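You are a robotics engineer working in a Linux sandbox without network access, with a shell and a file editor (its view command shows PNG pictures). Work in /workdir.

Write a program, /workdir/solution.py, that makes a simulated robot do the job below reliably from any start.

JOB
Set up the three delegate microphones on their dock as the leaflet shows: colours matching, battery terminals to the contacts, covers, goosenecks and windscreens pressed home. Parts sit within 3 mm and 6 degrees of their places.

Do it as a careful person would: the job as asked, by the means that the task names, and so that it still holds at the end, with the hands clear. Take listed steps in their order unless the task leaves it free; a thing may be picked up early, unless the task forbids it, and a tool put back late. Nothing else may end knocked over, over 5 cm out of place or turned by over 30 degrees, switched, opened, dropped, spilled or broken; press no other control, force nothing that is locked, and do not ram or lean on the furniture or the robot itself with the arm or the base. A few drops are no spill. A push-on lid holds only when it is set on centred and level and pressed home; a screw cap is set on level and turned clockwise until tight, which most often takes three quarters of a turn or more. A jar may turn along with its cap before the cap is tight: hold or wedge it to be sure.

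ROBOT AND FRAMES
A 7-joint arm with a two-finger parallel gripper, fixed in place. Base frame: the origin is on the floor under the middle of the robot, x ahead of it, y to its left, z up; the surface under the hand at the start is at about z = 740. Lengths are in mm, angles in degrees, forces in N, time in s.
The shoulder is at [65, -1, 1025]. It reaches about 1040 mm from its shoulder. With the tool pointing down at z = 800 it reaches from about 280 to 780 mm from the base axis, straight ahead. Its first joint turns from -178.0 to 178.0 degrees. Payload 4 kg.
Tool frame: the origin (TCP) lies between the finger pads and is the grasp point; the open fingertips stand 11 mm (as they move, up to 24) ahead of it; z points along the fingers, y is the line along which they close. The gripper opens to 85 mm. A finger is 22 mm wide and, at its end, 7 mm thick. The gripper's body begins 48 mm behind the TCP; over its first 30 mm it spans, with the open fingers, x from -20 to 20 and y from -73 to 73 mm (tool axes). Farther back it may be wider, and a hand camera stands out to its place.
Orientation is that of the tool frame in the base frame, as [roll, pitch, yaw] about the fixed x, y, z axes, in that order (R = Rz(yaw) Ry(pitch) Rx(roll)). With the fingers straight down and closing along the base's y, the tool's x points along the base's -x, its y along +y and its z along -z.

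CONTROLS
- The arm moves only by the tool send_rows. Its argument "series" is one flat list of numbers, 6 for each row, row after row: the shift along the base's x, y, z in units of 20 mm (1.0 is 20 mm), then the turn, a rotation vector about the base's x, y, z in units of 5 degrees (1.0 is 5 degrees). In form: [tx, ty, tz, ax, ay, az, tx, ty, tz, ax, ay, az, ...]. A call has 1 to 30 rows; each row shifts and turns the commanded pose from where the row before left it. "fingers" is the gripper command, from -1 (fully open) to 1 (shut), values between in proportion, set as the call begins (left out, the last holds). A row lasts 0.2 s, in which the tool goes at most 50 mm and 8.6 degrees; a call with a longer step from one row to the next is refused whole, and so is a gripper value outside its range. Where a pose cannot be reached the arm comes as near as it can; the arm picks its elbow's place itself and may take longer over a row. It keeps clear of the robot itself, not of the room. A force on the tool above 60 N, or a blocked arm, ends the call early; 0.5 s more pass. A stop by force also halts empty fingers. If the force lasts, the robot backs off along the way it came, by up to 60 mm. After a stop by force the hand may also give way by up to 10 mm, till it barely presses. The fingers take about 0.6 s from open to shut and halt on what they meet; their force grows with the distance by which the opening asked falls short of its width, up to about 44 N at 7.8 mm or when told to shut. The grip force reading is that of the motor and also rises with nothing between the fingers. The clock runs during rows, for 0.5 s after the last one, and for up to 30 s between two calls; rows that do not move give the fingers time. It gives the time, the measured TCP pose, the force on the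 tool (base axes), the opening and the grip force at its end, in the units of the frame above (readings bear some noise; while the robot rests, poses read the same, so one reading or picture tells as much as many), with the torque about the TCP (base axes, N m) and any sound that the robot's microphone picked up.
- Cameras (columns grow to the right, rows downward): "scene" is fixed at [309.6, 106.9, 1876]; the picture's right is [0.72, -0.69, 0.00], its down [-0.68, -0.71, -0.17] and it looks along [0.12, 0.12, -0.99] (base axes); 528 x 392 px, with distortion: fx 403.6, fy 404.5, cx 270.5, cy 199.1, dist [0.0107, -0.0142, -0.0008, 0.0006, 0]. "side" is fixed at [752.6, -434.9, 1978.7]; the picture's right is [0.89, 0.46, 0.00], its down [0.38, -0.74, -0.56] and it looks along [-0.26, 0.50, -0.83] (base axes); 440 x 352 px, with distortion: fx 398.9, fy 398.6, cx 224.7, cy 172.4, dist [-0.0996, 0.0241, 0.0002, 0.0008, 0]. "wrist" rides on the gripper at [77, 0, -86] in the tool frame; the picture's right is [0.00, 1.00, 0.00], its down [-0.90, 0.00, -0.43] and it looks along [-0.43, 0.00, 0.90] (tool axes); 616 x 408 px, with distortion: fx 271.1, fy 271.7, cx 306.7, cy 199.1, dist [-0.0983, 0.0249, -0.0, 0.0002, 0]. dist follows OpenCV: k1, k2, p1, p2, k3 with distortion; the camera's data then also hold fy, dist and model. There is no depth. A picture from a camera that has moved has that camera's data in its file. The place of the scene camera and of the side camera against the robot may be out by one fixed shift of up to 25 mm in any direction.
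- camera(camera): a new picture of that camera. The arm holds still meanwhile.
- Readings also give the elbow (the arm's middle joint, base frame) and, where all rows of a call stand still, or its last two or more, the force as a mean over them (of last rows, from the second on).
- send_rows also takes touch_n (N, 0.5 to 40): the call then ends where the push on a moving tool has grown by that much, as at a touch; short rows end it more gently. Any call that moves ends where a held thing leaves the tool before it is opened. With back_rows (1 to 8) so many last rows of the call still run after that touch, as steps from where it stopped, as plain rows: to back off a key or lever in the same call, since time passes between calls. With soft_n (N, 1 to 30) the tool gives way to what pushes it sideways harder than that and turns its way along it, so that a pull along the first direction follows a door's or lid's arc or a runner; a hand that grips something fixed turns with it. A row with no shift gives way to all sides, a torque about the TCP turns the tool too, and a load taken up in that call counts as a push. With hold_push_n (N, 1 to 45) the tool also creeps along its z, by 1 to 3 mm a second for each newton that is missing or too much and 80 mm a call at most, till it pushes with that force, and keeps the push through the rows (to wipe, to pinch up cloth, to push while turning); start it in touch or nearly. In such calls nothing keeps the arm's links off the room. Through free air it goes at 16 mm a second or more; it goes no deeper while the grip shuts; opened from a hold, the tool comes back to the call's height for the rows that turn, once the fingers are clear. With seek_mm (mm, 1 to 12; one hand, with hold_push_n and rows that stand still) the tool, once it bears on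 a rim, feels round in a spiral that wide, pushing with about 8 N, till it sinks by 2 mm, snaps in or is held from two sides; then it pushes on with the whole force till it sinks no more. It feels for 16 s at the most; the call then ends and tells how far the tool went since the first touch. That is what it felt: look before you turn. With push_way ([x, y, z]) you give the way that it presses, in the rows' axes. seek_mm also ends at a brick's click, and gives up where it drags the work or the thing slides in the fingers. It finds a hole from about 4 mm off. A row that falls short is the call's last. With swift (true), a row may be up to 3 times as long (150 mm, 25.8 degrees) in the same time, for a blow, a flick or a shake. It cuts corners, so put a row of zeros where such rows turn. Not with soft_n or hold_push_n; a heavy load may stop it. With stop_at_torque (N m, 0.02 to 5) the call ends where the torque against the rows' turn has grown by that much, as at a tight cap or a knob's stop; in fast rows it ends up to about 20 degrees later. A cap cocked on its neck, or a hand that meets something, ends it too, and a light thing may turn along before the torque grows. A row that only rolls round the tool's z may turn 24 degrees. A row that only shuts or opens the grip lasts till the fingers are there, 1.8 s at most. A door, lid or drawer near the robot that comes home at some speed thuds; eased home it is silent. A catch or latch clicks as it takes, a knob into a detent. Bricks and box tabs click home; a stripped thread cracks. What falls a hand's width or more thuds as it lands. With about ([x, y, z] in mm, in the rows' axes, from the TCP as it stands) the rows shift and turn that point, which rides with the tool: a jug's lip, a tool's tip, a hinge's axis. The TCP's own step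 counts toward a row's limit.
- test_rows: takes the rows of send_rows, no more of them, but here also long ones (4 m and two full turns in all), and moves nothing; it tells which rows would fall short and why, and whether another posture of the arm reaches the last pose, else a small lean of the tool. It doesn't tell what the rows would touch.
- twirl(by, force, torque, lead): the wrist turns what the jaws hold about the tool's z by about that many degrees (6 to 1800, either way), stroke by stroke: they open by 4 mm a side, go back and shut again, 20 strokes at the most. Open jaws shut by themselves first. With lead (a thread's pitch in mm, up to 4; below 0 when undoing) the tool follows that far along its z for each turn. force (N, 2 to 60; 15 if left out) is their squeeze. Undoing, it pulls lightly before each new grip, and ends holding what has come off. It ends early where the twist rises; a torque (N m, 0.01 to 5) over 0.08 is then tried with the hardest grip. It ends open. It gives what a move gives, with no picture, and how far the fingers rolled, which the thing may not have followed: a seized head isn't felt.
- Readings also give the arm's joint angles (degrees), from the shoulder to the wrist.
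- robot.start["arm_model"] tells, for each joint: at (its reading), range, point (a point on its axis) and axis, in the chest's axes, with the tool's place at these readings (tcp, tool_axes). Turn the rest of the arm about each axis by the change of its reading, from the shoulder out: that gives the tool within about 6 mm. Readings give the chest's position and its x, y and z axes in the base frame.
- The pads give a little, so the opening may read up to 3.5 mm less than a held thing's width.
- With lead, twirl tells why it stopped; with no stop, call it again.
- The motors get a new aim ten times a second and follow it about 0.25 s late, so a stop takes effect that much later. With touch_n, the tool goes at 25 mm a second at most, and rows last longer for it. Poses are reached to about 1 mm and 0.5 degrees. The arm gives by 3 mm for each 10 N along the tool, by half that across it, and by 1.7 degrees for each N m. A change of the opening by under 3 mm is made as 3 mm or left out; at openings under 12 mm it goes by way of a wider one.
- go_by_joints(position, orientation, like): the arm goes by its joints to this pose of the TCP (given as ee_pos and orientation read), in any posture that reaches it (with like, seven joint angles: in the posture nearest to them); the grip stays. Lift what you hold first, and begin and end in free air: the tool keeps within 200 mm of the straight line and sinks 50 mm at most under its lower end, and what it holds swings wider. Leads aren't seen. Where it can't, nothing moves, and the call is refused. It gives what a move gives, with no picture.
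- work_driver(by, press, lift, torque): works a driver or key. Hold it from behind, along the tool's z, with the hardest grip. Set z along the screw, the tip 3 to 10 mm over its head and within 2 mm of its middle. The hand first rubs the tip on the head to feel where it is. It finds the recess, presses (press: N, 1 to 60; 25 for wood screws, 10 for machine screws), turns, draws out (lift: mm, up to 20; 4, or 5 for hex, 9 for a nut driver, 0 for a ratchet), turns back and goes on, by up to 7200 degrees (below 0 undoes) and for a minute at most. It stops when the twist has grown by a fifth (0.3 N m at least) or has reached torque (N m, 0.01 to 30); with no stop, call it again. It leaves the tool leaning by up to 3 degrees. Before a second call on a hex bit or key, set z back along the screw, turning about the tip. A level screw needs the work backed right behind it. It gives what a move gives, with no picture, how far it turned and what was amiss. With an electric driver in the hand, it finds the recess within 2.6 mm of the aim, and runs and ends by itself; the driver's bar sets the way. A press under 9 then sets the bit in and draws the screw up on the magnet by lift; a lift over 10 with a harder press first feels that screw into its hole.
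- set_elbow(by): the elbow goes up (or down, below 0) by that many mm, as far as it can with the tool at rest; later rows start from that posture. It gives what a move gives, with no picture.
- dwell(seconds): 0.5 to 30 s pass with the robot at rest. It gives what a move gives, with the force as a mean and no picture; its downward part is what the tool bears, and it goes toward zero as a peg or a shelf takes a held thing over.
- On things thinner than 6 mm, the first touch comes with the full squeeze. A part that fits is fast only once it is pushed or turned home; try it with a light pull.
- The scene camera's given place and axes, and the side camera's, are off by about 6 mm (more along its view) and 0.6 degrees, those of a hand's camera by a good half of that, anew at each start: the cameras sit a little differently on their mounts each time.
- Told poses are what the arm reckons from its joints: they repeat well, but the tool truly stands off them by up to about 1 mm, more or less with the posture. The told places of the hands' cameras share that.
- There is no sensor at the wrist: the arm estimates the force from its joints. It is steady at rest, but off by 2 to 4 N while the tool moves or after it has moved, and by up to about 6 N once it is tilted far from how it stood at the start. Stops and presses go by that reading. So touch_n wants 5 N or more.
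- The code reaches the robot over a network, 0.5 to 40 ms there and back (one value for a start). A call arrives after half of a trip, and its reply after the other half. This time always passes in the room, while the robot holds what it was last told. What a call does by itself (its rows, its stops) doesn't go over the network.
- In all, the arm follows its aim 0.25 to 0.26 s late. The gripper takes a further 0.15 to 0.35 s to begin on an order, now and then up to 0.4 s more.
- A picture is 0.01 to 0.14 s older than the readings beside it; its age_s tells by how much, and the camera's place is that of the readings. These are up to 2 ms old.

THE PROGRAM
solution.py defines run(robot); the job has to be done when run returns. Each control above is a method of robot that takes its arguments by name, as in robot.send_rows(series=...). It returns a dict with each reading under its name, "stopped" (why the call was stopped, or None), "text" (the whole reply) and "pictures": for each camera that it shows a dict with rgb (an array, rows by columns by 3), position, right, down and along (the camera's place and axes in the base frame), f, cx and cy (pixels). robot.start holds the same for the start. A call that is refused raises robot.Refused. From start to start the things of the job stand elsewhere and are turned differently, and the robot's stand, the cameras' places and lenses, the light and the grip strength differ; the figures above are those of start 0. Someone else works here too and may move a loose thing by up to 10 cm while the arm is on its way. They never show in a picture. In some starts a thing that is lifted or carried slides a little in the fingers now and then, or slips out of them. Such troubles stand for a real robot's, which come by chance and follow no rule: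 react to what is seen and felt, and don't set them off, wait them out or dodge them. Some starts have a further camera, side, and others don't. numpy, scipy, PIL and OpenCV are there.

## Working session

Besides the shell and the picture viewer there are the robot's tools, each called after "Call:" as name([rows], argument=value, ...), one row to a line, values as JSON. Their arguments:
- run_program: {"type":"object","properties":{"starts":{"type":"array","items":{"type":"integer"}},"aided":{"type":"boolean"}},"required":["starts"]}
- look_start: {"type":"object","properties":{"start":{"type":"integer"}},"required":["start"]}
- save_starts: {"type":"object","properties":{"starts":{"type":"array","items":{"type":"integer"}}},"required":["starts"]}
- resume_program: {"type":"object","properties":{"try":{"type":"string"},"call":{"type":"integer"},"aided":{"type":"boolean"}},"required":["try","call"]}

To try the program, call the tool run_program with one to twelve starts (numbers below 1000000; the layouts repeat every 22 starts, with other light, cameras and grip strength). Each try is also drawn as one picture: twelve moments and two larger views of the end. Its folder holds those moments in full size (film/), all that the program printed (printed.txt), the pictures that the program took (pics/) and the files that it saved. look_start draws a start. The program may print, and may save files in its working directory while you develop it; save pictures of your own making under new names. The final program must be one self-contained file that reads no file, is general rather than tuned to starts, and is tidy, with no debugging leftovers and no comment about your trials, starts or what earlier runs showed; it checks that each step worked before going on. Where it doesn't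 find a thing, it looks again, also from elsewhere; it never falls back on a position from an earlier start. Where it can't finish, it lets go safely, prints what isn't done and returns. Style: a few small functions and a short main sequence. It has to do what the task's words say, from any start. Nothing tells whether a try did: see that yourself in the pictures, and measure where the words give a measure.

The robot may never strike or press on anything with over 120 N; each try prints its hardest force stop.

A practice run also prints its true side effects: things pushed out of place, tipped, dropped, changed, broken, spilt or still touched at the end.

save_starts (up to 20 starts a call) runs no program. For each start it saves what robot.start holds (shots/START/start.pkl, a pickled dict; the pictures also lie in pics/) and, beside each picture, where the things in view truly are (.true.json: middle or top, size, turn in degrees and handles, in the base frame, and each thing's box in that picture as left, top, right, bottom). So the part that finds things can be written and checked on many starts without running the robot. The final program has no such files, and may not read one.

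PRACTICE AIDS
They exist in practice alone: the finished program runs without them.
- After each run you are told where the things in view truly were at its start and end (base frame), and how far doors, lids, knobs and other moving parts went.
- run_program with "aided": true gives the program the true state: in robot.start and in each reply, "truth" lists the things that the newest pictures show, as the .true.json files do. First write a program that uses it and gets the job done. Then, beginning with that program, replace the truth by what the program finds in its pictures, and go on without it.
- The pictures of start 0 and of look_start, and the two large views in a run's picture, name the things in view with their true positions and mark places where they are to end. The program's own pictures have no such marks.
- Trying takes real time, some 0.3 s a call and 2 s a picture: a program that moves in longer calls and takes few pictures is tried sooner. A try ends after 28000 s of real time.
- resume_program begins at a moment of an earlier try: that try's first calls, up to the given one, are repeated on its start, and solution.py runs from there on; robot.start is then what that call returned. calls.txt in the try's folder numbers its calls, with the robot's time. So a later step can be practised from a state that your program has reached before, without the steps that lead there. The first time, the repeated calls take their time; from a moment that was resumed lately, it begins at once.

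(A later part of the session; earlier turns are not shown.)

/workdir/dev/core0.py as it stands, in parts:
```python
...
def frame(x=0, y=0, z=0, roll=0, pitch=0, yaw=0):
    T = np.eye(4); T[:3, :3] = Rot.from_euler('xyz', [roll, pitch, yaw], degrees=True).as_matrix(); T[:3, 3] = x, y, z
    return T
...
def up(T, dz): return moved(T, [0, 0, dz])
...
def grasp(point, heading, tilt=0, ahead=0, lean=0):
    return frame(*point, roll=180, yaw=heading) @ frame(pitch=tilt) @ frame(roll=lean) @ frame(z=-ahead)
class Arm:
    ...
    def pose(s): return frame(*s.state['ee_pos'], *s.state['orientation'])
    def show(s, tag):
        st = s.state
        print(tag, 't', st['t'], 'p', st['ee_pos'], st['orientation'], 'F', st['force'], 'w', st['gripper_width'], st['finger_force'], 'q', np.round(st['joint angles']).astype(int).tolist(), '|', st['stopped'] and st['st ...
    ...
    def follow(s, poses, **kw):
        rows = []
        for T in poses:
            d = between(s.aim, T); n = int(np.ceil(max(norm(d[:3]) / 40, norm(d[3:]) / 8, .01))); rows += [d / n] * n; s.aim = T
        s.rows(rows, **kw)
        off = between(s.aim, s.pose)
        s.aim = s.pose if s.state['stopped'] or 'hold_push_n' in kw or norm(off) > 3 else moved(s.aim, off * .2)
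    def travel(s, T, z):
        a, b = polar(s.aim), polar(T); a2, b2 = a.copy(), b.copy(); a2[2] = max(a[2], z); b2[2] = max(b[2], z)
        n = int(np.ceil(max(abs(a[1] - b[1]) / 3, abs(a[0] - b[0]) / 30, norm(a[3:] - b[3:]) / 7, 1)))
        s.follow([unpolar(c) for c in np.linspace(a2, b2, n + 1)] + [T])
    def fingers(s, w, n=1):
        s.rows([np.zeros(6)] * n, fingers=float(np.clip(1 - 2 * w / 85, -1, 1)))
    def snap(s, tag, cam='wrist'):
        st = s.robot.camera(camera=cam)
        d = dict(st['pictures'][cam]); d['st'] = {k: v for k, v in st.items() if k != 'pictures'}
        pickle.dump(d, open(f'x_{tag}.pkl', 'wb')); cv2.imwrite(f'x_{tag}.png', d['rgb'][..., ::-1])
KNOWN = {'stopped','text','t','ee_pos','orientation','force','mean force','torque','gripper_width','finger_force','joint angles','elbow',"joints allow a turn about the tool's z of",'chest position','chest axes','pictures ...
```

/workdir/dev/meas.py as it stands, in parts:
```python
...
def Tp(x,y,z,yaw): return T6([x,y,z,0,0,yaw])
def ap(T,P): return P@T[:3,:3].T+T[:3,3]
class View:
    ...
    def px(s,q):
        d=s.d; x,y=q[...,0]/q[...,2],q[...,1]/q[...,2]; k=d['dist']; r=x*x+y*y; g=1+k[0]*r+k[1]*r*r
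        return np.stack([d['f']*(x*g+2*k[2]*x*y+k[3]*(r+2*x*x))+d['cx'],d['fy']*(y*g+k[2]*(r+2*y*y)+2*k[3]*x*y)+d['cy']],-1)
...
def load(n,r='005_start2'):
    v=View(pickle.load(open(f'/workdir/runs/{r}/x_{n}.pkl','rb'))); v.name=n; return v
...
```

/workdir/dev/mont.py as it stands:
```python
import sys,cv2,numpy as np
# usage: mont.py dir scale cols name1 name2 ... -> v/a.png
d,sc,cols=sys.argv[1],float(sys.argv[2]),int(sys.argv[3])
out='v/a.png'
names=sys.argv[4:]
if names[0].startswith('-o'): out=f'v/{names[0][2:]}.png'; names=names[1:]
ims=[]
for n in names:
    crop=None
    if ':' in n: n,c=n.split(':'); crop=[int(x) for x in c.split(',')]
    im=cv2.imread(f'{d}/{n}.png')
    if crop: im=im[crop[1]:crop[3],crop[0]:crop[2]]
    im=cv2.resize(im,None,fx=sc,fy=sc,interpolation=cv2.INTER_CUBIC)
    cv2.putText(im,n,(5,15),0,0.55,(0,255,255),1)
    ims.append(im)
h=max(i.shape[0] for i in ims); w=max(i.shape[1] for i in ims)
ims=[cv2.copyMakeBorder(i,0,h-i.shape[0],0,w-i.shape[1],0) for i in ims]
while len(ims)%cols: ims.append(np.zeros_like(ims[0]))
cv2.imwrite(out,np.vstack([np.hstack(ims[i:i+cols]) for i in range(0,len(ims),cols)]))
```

View /workdir/v/a.png

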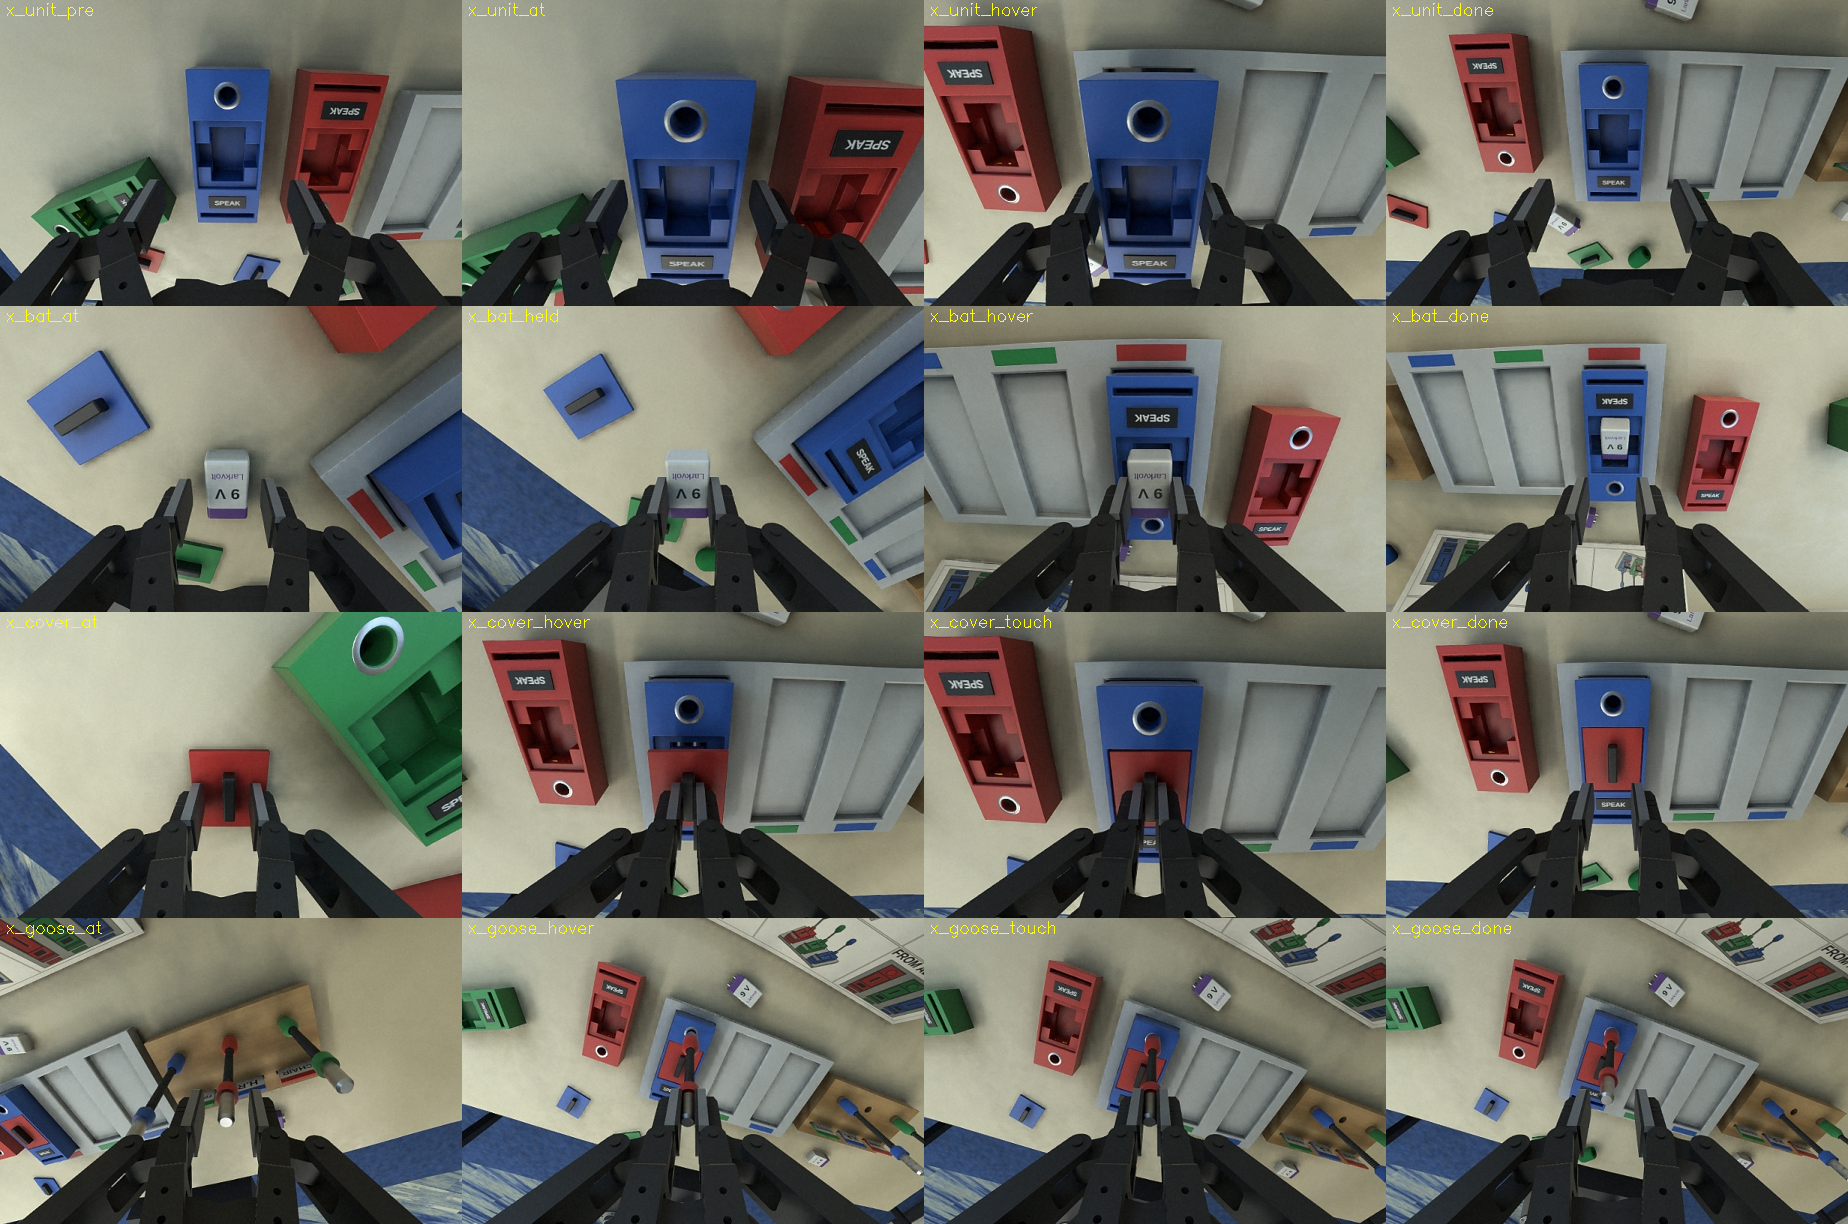

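```bash
cd /workdir && cat > dev/e5.py <<'EOF'
def run(robot):
    a = Arm(robot); KNOWN.update({'stopped in row %d' % i for i in range(30)})
    def pick(T, w, tag, close=0, z=900):
        a.fingers(w); a.travel(up(T, 60), z); a.snap(tag + '_pre'); a.follow([T], touch_n=10); a.snap(tag + '_at')
        a.fingers(close); a.show(tag + ' shut'); a.follow([up(a.aim, 50)]); a.snap(tag + '_held')
    def press(tag, fs=(10, 20, 30, 45), **kw):
        for f in fs:
            a.follow([a.aim] * 5, hold_push_n=f, **kw); a.show(f'{tag} push {f}')
            if 'sound' in a.state['text'] or 'click' in a.state['text']: print(a.state['text'])
    dock = frame(505, 51, 740, yaw=-90)
    unit = dock @ frame(-95, 4.5, 13.5)
    G = grasp([0, 2, 12], 90, 0, 19.5)
    pick(frame(539, 264, 740, yaw=89) @ G, 78, 'unit')
    a.travel(up(unit @ G, 30), 850); a.snap('unit_hover'); a.follow([up(unit @ G, -3)], touch_n=10); a.show('unit in')
    a.fingers(75); a.follow([up(a.aim, 90)]); a.snap('unit_done')
    G = grasp([0, 0, 7.5], 90, 0, 24)
    pick(frame(639, 95, 740, yaw=-16) @ G, 45, 'bat')
    goal = unit @ frame(0, 2, 14.5) @ G
    a.travel(up(goal, 35), 850); a.snap('bat_hover'); a.follow([up(goal, -3)], touch_n=8); a.show('bat in')
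    if a.pose[2, 3] > 815: press('bat', (8,), seek_mm=3)
    a.fingers(31); a.show('bat open'); a.follow([up(a.aim, 70)]); a.snap('bat_done')
    a.fingers(0); a.follow([up(goal, 25)]); a.follow([goal], touch_n=8); a.show('bat touch'); a.follow([up(a.aim, 50)])
    G = grasp([0, 0, 5], 90, 0, 24.3)
    pick(frame(370, 480, 740, yaw=-24) @ G, 30, 'cover')
    goal = unit @ frame(0, 2, 32) @ G
    a.travel(up(goal, 25), 850); a.snap('cover_hover'); a.follow([up(goal, -3)], touch_n=6); a.show('cover touch'); a.snap('cover_touch')
    press('cover')
    a.follow([up(a.aim, 4)], touch_n=6); a.show('cover pull')
    a.fingers(25); a.follow([up(a.aim, 70)]); a.snap('cover_done')
    G = grasp([0, 0, 142], -20, 0, 24.3)
    pick(frame(536, -215, 754) @ G, 30, 'goose')
    G = grasp([0, 0, 142], 20, 0, 24.3)
    goal = unit @ frame(0, 52, 36, yaw=90) @ G
    a.travel(up(goal, 15), 1110); a.snap('goose_hover'); a.follow([up(goal, -30)], touch_n=6); a.show('goose touch'); a.snap('goose_touch')
    press('goose')
    top = a.pose[2, 3] - 166.3 + 165
    a.fingers(30); a.follow([up(a.aim, 50)]); a.snap('goose_done')
    # windscreen: origin at the opening, z to the dome
    foam = frame(640, -393, 753, yaw=-61) @ frame(pitch=90) @ frame(z=-18.5)
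    T = grasp([640, -393, 753], -61 + 180, 45, 14)
    G = inv(foam) @ T
    a.show('before foam')
    T = grasp([291, 109, 753], 139 + 180, 45, 10); foam = frame(291, 109, 753, yaw=139) @ frame(pitch=90) @ frame(z=-18.5); G = inv(foam) @ T
    pick(T, 45, 'foam', 21, 1050)
    mic = (unit @ frame(0, 52, 0))[:3, 3]
    goal = frame(mic[0], mic[1], top) @ G
    h = np.degrees(np.arctan2(goal[1, 2], goal[0, 2]))
    goal = frame(mic[0], mic[1], top, yaw=-h + 40) @ G
    a.travel(up(goal, 12), 1020); a.show('foam hover'); a.snap('foam_hover'); a.follow([up(goal, -40)], touch_n=6); a.show('foam touch'); a.snap('foam_touch')
    press('foam', push_way=[0, 0, -1]); a.snap('foam_pressed')
    a.fingers(45); a.follow([a.aim @ frame(z=-50)]); a.snap('foam_done')
    # plate
    G = grasp([0, 0, 30], 0, 0, 24)
    pick(frame(473, -282, 756, yaw=-90) @ G, 20, 'plate', 0, 1020)
    goal = unit @ frame(0, -60, 36) @ G
    a.travel(up(goal, 12), 1020); a.snap('plate_hover'); a.follow([up(goal, -25)], touch_n=6); a.show('plate touch'); a.snap('plate_touch')
    press('plate', (10,), seek_mm=3); press('plate', (20,))
    a.fingers(15); a.follow([up(a.aim, 60)]); a.snap('plate_done')
    # lay the green gooseneck on the table
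    G = grasp([0, 0, 150], -30, 45, 10)
    pick(frame(536, -283, 754) @ G, 30, 'goose2', 0, 1020)
    lying = frame(480, -420, 749.5, yaw=-30) @ frame(pitch=-90) @ frame(yaw=30)
    lying = frame(600, -330, 749.5, yaw=150) @ frame(pitch=90) @ frame(yaw=30 + 180)
    print(np.round(lying @ G, 2))
EOF
cat dev/core0.py dev/e5.py > solution.py
```

```text
(no output)
```

Call:
run_program(starts=[2])

```text
start 2: the program ran to its end; ended at 181 s after 117 calls; force stops 0; side effects: mic green neck is still touched; picture: runs/010_start2/film.png
truly, at the start (base frame, mm): charging dock middle [505.0, 51.0, 751.0], turned -90.0 degrees; delegate unit middle [539.0, 264.0, 758.0], turned 89.0 degrees; block battery middle [639.0, 95.0, 749.0], turned -16.0 degrees; name plate middle [473.0, -282.0, 778.0], turned -90.0 degrees; delegate unit middle [475.0, 487.0, 758.0], turned 22.0 degrees; block battery middle [377.0, -226.0, 749.0], turned 173.0 degrees; name plate middle [474.0, -146.0, 778.0], turned -90.0 degrees; delegate unit middle [542.0, 351.0, 758.0], turned -91.0 degrees; block battery middle [368.0, 221.0, 749.0], turned 136.0 degrees; name plate middle [473.0, -214.0, 778.0], turned -90.0 degrees; battery cover middle [370.0, 480.0, 747.0], turned -24.0 degrees; gooseneck middle [536.0, -215.0, 837.0], turned 0.0 degrees; foam windscreen middle [640.0, -393.0, 753.0], turned -61.0 degrees; battery cover middle [280.0, 189.0, 747.0], turned 30.0 degrees; gooseneck middle [536.0, -283.0, 837.0], turned 0.0 degrees; foam windscreen middle [291.0, 109.0, 753.0], turned 139.0 degrees
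truly, at the end (base frame, mm): charging dock middle [505.0, 51.0, 751.0], turned -90.0 degrees; delegate unit middle [511.0, 146.0, 772.0], turned -89.0 degrees; block battery middle [513.0, 146.0, 776.0], turned -90.0 degrees; name plate middle [449.0, 145.0, 798.0], turned -89.0 degrees; delegate unit middle [475.0, 487.0, 758.0], turned 22.0 degrees; block battery middle [377.0, -226.0, 749.0], turned 173.0 degrees; name plate middle [474.0, -146.0, 778.0], turned -90.0 degrees; delegate unit middle [542.0, 351.0, 758.0], turned -91.0 degrees; block battery middle [368.0, 221.0, 749.0], turned 136.0 degrees; name plate middle [473.0, -214.0, 778.0], turned -90.0 degrees; battery cover middle [513.0, 146.0, 793.0], turned -89.0 degrees; gooseneck middle [563.0, 147.0, 857.0], turned 40.0 degrees; foam windscreen middle [640.0, -393.0, 753.0], turned -61.0 degrees; battery cover middle [280.0, 189.0, 747.0], turned 30.0 degrees; gooseneck middle [536.0, -283.0, 886.0], turned -1.0 degrees; foam windscreen middle [681.0, 245.0, 753.0], turned -48.0 degrees
1, 34, 8, 80, -5, 65, 8] | None {}
goose push 45 t 92.2 p [565.0, 146.5, 939.5] [179.9, -1.4, 20.0] F [-6.8, -1.6, 43.9] w 9.6 38.2 q [21, 33, 8, 81, -5, 65, 8] | None {}
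before foam t 94.8 p [561.4, 146.6, 961.8] [179.9, -0.3, 20.1] F [-0.2, 1.1, -0.8] w 29.6 0.0 q [21, 32, 8, 78, -4, 70, 7] | None {}
foam shut t 107.5 p [286.5, 113.0, 764.4] [-180.0, -44.8, -41.0] F [-1.2, -1.5, 3.6] w 21.6 3.7 q [98, 54, 30, 142, 57, 18, -174] | None {}
foam hover t 116.9 p [555.7, 141.7, 975.0] [-179.9, 44.9, -140.1] F [-0.2, 2.5, -1.0] w 21.6 2.5 q [36, 20, 46, 123, -87, 43, -66] | None {}
foam touch t 118.9 p [556.3, 140.8, 952.6] [-179.8, 45.2, -140.1] F [0.2, 1.1, 0.3] w 21.3 1.9 q [36, 24, 46, 125, -94, 45, -59] | stopped in row 1: the held thing left the tool; the commanded pose is now the measured one {}
foam push 10 t 120.5 p [556.7, 141.2, 942.7] [-179.9, 45.3, -140.1] F [-0.9, 0.9, 1.9] w 21.3 1.3 q [35, 25, 46, 126, -97, 46, -56] | None {}
foam push 20 t 122.0 p [556.4, 140.8, 919.6] [-179.9, 45.1, -140.1] F [0.0, 1.8, 0.1] w 20.8 0.1 q [33, 29, 45, 127, -102, 48, -51] | None {'heard': 'thud'}
foam push 30 t 123.5 p [556.3, 140.9, 889.7] [-179.9, 45.1, -140.1] F [-0.1, 1.5, -0.5] w 20.8 0.0 q [32, 34, 44, 129, -108, 52, -44] | None {}
foam push 45 t 125.1 p [555.8, 140.4, 859.2] [-179.9, 45.1, -140.2] F [0.5, 2.0, -1.4] w 20.8 0.0 q [30, 39, 42, 130, -114, 55, -39] | None {}
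plate shut t 137.9 p [473.1, -281.2, 810.1] [180.0, 0.2, -89.9] F [-0.8, 0.8, 1.0] w 2.9 33.9 q [-8, 48, 45, 95, -40, 55, -23] | None {}
plate touch t 146.6 p [450.3, 146.4, 842.8] [179.8, 0.0, -89.9] F [-1.1, 1.3, 0.7] w 2.9 33.7 q [52, 36, 47, 110, -35, 49, -77] | stopped in row 1: the force on the tool changed by as much as was asked; the commanded pose now lies on the row's line, as far along as the tool got {}
plate push 10 t 164.4 p [452.7, 146.3, 830.2] [179.3, 0.2, -89.1] F [-7.2, 5.9, 10.4] w 3.1 33.7 q [50, 38, 44, 110, -35, 48, -75] | None {'the tool went since the first touch': [3.0, 0.4, 0.0]}
plate push 20 t 166.0 p [452.7, 146.2, 830.1] [179.3, 0.1, -89.1] F [-8.7, 6.1, 19.1] w 3.1 33.5 q [50, 38, 44, 110, -35, 48, -76] | None {}
goose2 shut t 179.8 p [529.8, -279.0, 911.3] [179.8, -45.2, -29.9] F [0.1, 0.0, -2.2] w 14.8 39.3 q [-53, 28, -29, 126, -34, -21, 40] | None {}
[[-6.1000e-01 -5.0000e-01  6.1000e-01  4.6397e+02]
 [ 3.5000e-01 -8.7000e-01 -3.5000e-01 -2.5146e+02]
 [ 7.1000e-01  0.0000e+00  7.1000e-01  7.4243e+02]
 [ 0.0000e+00  0.0000e+00  0.0000e+00  1.0000e+00]]
```

```bash
cd /workdir && cut -c1-190 runs/010_start2/printed.txt | head -19; grep -c heard runs/010_start2/printed.txt; python3 dev/mont.py runs/010_start2 0.75 4 x_bat_hover x_bat_done x_cover_done x_goose_hover x_foam_pre x_foam_at x_foam_held x_foam_hover x_foam_touch x_plate_at x_plate_hover x_plate_done x_goose2_pre x_goose2_at x_goose2_held x_unit_hover
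```

```text
unit shut t 8.0 p [536.5, 263.9, 772.5] [-180.0, -0.2, 179.1] F [-1.3, -0.1, 0.1] w 58.0 38.2 q [12, 54, -31, 84, 32, 52, 126] | None {}
unit in t 17.3 p [511.9, 146.0, 786.1] [-179.9, -0.3, -0.2] F [0.5, 0.9, -1.8] w 58.0 39.0 q [24, 41, 10, 100, -11, 39, -9] | stopped in row 1: the force on the tool changed by as much as wa
bat shut t 29.1 p [638.4, 94.9, 771.6] [179.9, 0.4, 74.1] F [-1.6, 0.8, 1.4] w 26.5 38.8 q [7, 54, -5, 74, 6, 52, 61] | None {}
bat in t 35.8 p [511.9, 146.0, 810.0] [-180.0, 0.3, 0.3] F [-1.8, 0.9, 1.0] w 26.5 39.0 q [25, 39, 11, 99, -10, 43, -8] | stopped in row 1: the force on the tool changed by as much as was as
bat open t 37.0 p [511.9, 146.0, 809.9] [180.0, 0.3, -0.2] F [-1.3, 0.6, 0.0] w 31.2 0.1 q [25, 39, 12, 99, -11, 43, -9] | None {}
bat touch t 42.0 p [511.0, 145.2, 808.9] [-180.0, -0.2, -0.2] F [-0.2, 0.2, 1.7] w 0.0 28.5 q [25, 39, 11, 100, -10, 42, -9] | stopped in row 1: the force on the tool changed by as much as w
cover shut t 52.6 p [369.8, 480.3, 769.4] [180.0, 0.1, 65.9] F [-0.3, 0.0, -0.1] w 8.1 39.3 q [55, 52, -4, 78, 5, 50, 5] | None {}
cover touch t 59.4 p [511.8, 146.7, 816.5] [179.8, 0.0, 0.1] F [-2.7, 1.1, 1.8] w 8.1 39.4 q [25, 38, 11, 99, -10, 44, -9] | stopped in row 1: the force on the tool changed by as much as was
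cover push 10 t 61.0 p [512.0, 146.8, 816.3] [179.9, 0.0, 0.1] F [-4.2, 0.4, 9.1] w 8.1 38.3 q [25, 38, 11, 99, -10, 44, -9] | None {}
cover push 20 t 62.5 p [511.7, 146.5, 815.4] [179.9, 0.0, 0.1] F [-6.4, -0.3, 20.9] w 8.1 38.8 q [25, 38, 11, 99, -10, 44, -9] | None {'heard': 'snap'}
cover push 30 t 64.0 p [511.7, 146.5, 815.3] [179.9, 0.0, 0.1] F [-9.2, -1.2, 30.3] w 8.1 38.5 q [25, 38, 11, 99, -10, 44, -9] | None {}
cover push 45 t 65.6 p [511.7, 146.5, 815.2] [180.0, -0.2, 0.1] F [-13.4, -2.5, 43.8] w 8.1 38.6 q [25, 38, 11, 99, -10, 43, -9] | None {}
cover pull t 66.5 p [511.5, 146.2, 815.3] [179.9, -0.1, 0.1] F [-1.9, 0.9, 1.6] w 8.1 39.4 q [25, 38, 11, 99, -10, 43, -9] | stopped in row 1: the force on the tool changed by as much as was
goose shut t 77.9 p [536.2, -214.3, 921.1] [-180.0, 0.0, -20.1] F [-0.6, 0.7, 0.8] w 9.6 38.2 q [-12, 36, 20, 82, -13, 65, 14] | None {}
goose touch t 86.0 p [562.0, 146.2, 942.5] [-179.8, -0.1, 19.9] F [-0.6, -0.8, 1.0] w 9.6 38.4 q [21, 34, 8, 80, -5, 67, 8] | stopped in row 2: the force on the tool changed by as much as wa
goose push 10 t 87.6 p [562.8, 146.2, 942.3] [-179.8, -0.4, 19.9] F [-0.8, -0.4, 9.8] w 9.6 38.4 q [21, 34, 8, 80, -5, 67, 8] | None {}
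goose push 20 t 89.1 p [563.3, 146.2, 941.2] [-179.9, -0.7, 20.0] F [-3.8, 0.7, 20.0] w 9.6 38.7 q [21, 34, 8, 80, -5, 66, 8] | None {'heard': 'snap'}
goose push 30 t 90.7 p [563.5, 146.3, 939.9] [-179.9, -1.0, 19.9] F [-5.6, -0.9, 29.0] w 9.6 38.9 q [21, 34, 8, 80, -5, 65, 8] | None {}
goose push 45 t 92.2 p [565.0, 146.5, 939.5] [179.9, -1.4, 20.0] F [-6.8, -1.6, 43.9] w 9.6 38.2 q [21, 33, 8, 81, -5, 65, 8] | None {}
3
```

View /workdir/v/a.png

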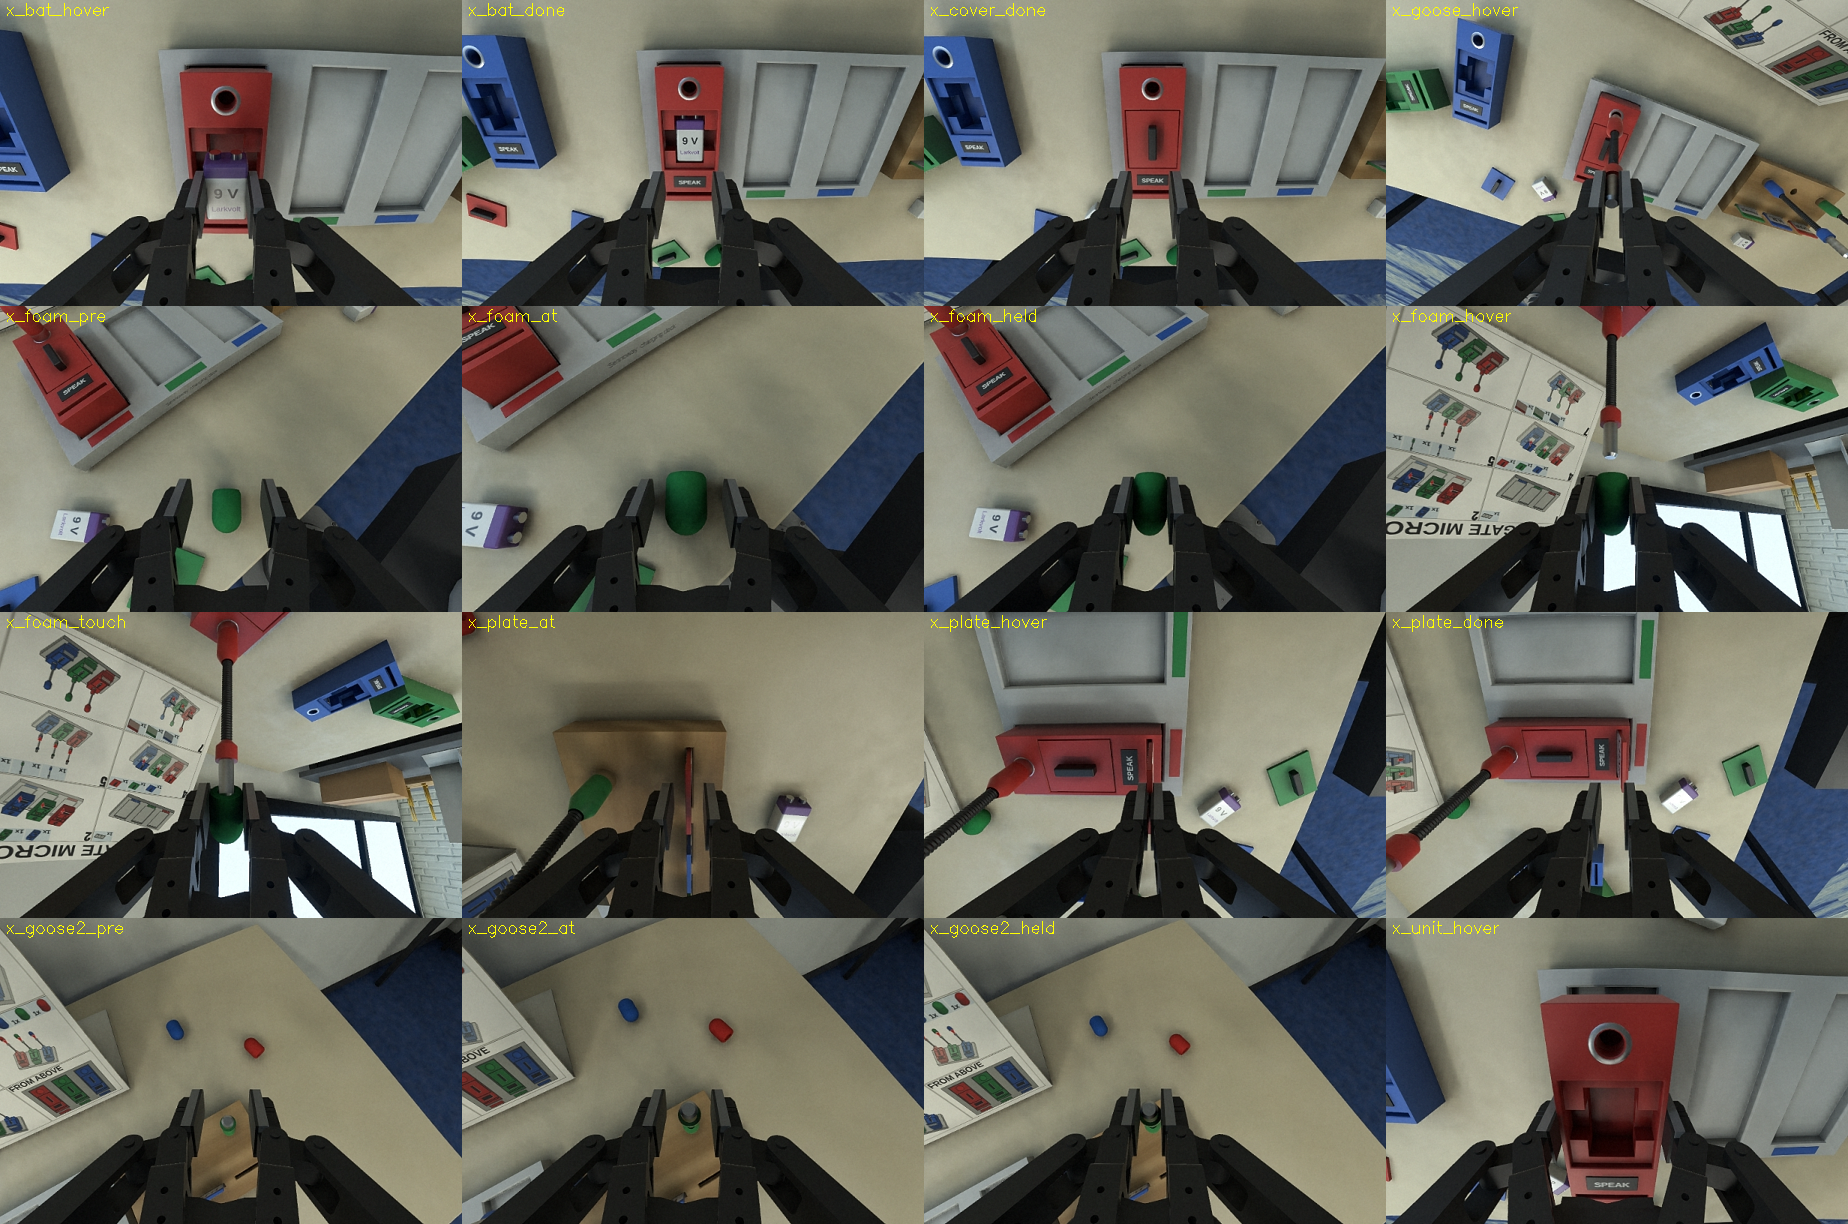

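```bash
cd /workdir && cat > dev/c1.py <<'EOF'
import sys,glob,pickle,numpy as np,cv2
sys.path.insert(0,'dev')
from meas import *
res={}
for s in range(22):
    d=glob.glob(f'runs/00[78]_start{s}')[0]
    tr=pickle.load(open(d+'/truth.pkl','rb'))
    vs=[View(pickle.load(open(f'{d}/x_{n}.pkl','rb'))) for n in ['s0','s1','s2','s3','s4','s5','c0','c1','c2']]
    def samp(tag,t,p):
        T=Tp(*t['centre'],t['yaw']); P=ap(T,np.array([p],float))
        for v in vs:
            q=ap(np.linalg.inv(v.told),P)
            if q[0,2]<50 or abs(q[0,0]/q[0,2])>1.2: continue
            u=v.px(q)[0]
            if 5<u[0]<610 and 5<u[1]<225:
                res.setdefault(tag,[]).append((s,*v.img[int(u[1]+.5),int(u[0]+.5)]))
    for t in tr:
        n=t['name']
        if n=='charging dock': samp('dock',t,[47,0,12]); samp('table',t,[0,-100,-11])
        if n=='delegate unit': samp('unit',t,[18,42,18])
        if n=='battery cover': samp('cover',t,[15,0,-3])
        if n=='foam windscreen': samp('foam',t,[0,0,3])
        if n=='block battery': samp('band',t,[0,15,9]); samp('bat',t,[0,-20,9])
        if n=='name plate': samp('wood',t,[34,30,-8])
import matplotlib; matplotlib.use('Agg'); import matplotlib.pyplot as plt
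fig,ax=plt.subplots(1,2,figsize=(18,9))
for k,v in res.items():
    v=np.array(v); c=v[:,1:]+1
    l=np.log(c+8)
    ax[0].scatter(l[:,0]-l[:,1],l[:,2]-l[:,1],s=6,label=k)
    ax[1].scatter(np.ptp(l,axis=1),c.max(1),s=6)
ax[0].legend(); ax[0].grid(); ax[1].grid(); plt.tight_layout(); plt.savefig('v/a.png',dpi=80)
EOF
python3 dev/c1.py
```

```text
Traceback (most recent call last):
  File "/workdir/dev/c1.py", line 25, in <module>
    import matplotlib; matplotlib.use('Agg'); import matplotlib.pyplot as plt
    ^^^^^^^^^^^^^^^^^
ModuleNotFoundError: No module named 'matplotlib'
```

View /workdir/v/a.png

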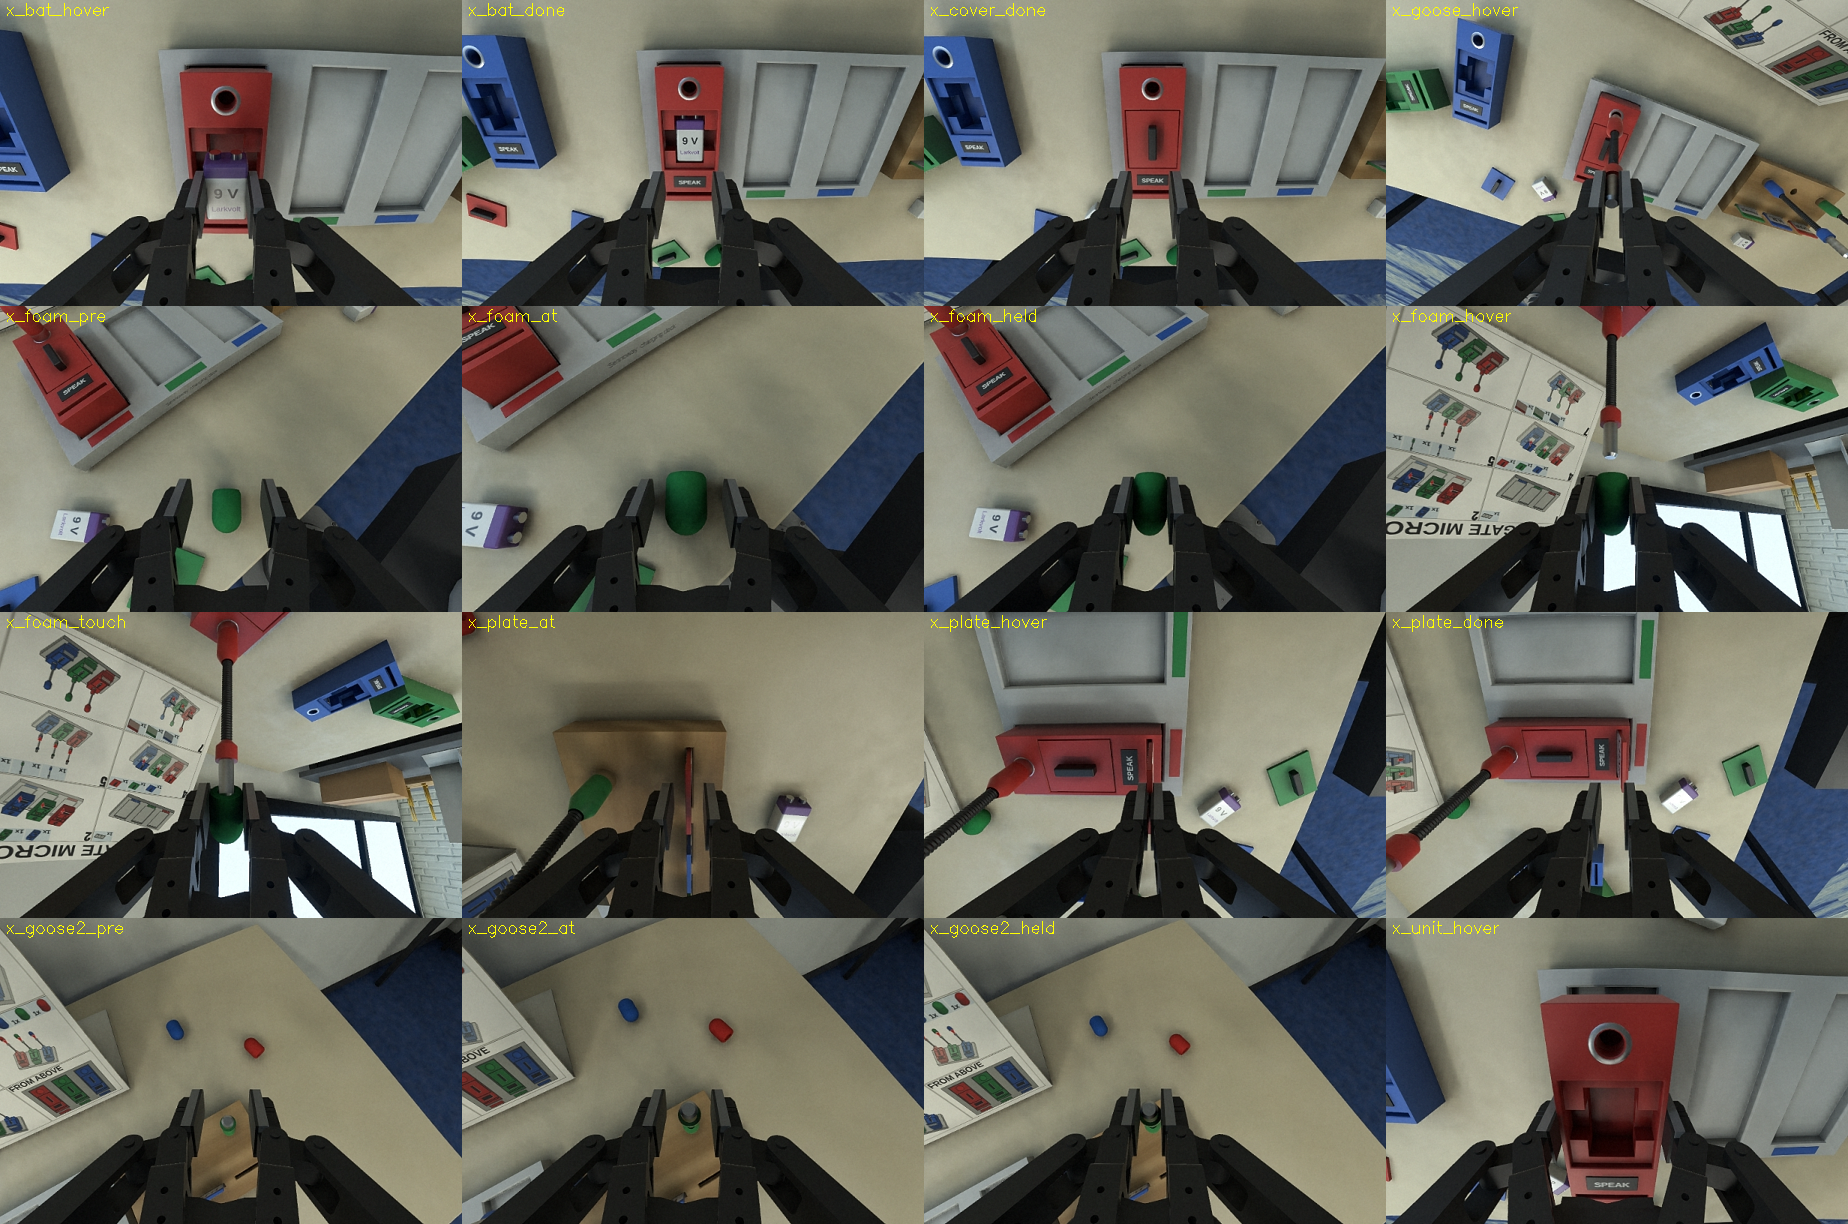

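```bash
cd /workdir && sed -i '/^import matplotlib/,$d' dev/c1.py && cat >> dev/c1.py <<'EOF'
im=np.full((800,800,3),255,'u1'); cols=[(128,128,128),(0,160,200),(0,0,255),(0,160,0),(255,0,0),(200,0,200),(0,0,0),(0,80,140)]
for g in np.arange(-2,2.1,.5):
    p=int(400+g*200); cv2.line(im,(p,0),(p,800),(225,225,225)); cv2.line(im,(0,p),(800,p),(225,225,225))
for i,(k,v) in enumerate(res.items()):
    v=np.array(v); l=np.log(v[:,1:]+10)
    for a in l: cv2.circle(im,(int(400+200*(a[0]-a[1])),int(400-200*(a[2]-a[1]))),2,cols[i],-1)
    cv2.putText(im,k+' %d..%d'%tuple(np.percentile(v[:,1:].max(1),[1,99])),(10,20+20*i),0,.6,cols[i],1)
cv2.imwrite('v/a.png',im)
EOF
python3 dev/c1.py
```

```text
(no output)
```

View /workdir/v/a.png

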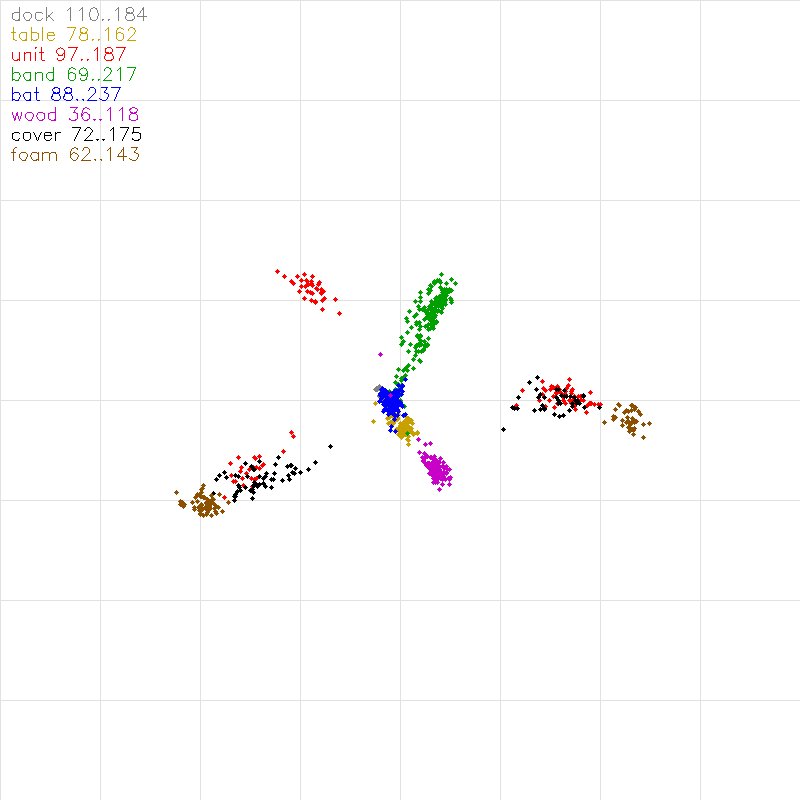

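```bash
cd /workdir && cat dev/m2.py | head -40; python3 -c "
import pickle; Q=pickle.load(open('dev/Q.pkl','rb')); print({k:round(float(v),2) for k,v in Q.items() if '_' not in k})"; cp runs/005_start2/x_foam1.png v/f1.png; cp runs/005_start2/x_dock1.png v/d1.png; cp runs/005_start2/x_bat0.png v/b0.png; for n in foam_held foam_hover foam_touch foam_at plate_hover plate_at goose_hover bat_hover bat_at; do cp runs/010_start2/x_$n.png v/$n.png; done; python3 dev/mont.py v 3 4 f1:230,120,380,270 foam_at:225,190,375,340 foam_hover:225,150,375,300 foam_touch:225,150,375,300 plate_hover:225,130,375,280 plate_at:225,160,375,310 goose_hover:225,130,375,280 bat_hover:225,170,375,320 b0:220,120,370,270 bat_at:225,170,375,320 d1:200,40,350,190 foam_hover:225,0,375,150
```

```text
import sys; sys.path.insert(0,'dev')
from meas import *
import rect as RC
H=T6([4.05,.11,-3.53,-.05,-.59,.08])
def fixd(n):
    v=load(n); T=v.told@H; d=dict(v.d); d['position']=T[:3,3]; d['right'],d['down'],d['along']=T[:3,:3].T; return d
# vertical sections
def vs(n,c,yaw,w,h,s): return RC.rect(fixd(n),c,yaw,w,h,s,ax=[0,0,1])
a=[vs('rack4',[536.5,-215,840],-90,50,190,6),vs('rack1',[536.5,-283,840],0,50,190,6),vs('rack3',[536.5,-215,840],-90,50,190,6)]
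b=np.vstack([vs('rack3',[472,-214,780],-90,100,63.4,6),vs('foam2',[291,109,753],139,100,63.4,6),RC.rect(fixd('bat0'),[368,221,757.5],136,100,63.4,6)])
cv2.imwrite('v/a.png',np.hstack(a+[b]))
cv2.imwrite('v/b.png',np.hstack([RC.rect(fixd('cover0'),[370,480,743.5],-24,80,80,6),RC.rect(fixd('cover0'),[370,480,754],-24,80,80,6),RC.rect(fixd('foam0'),[291,109,753],139,80,80,6)]))
{'h0': 3.24, 'h1': -0.17, 'h2': -1.63, 'h3': -0.02, 'h4': -0.36, 'h5': -0.49, 'dx': 506.07, 'dy': 50.21, 'dyaw': -89.48, 'dz': 762.03, 'dw': 290.03, 'dh': 174.55, 'pitch': 94.66, 'bw': 60.74, 'bh': 142.52, 'by': 4.51, 'bz': -0.71, 'lw': 50.21, 'lh': 11.11, 'ly': -78.25, 'lz': 0.65, 'ux': 543.18, 'uy': 350.84, 'uyaw': -90.94, 'uz': 776.15, 'uw': 57.36, 'uh': 138.45, 'sy': 51.5, 'sr': 9.65, 'sz': 0.3, 'si': 6.57, 'siz': 0.04, 'cw': 51.49, 'ch': 62.11, 'cy': 1.86, 'cz': -0.23, 'ww': 28.44, 'wh': 50.08, 'wy': 1.96, 'wz': -3.86, 'nw': 21.89, 'kw': 33.96, 'kh': 14.02, 'ky': -43.0, 'kz': 0.91, 'tw': 50.87, 'th': 4.79, 'ty': -59.34, 'tz': 0.0, 'rx': 540.13, 'ry': 263.82, 'ryaw': 89.19}
```

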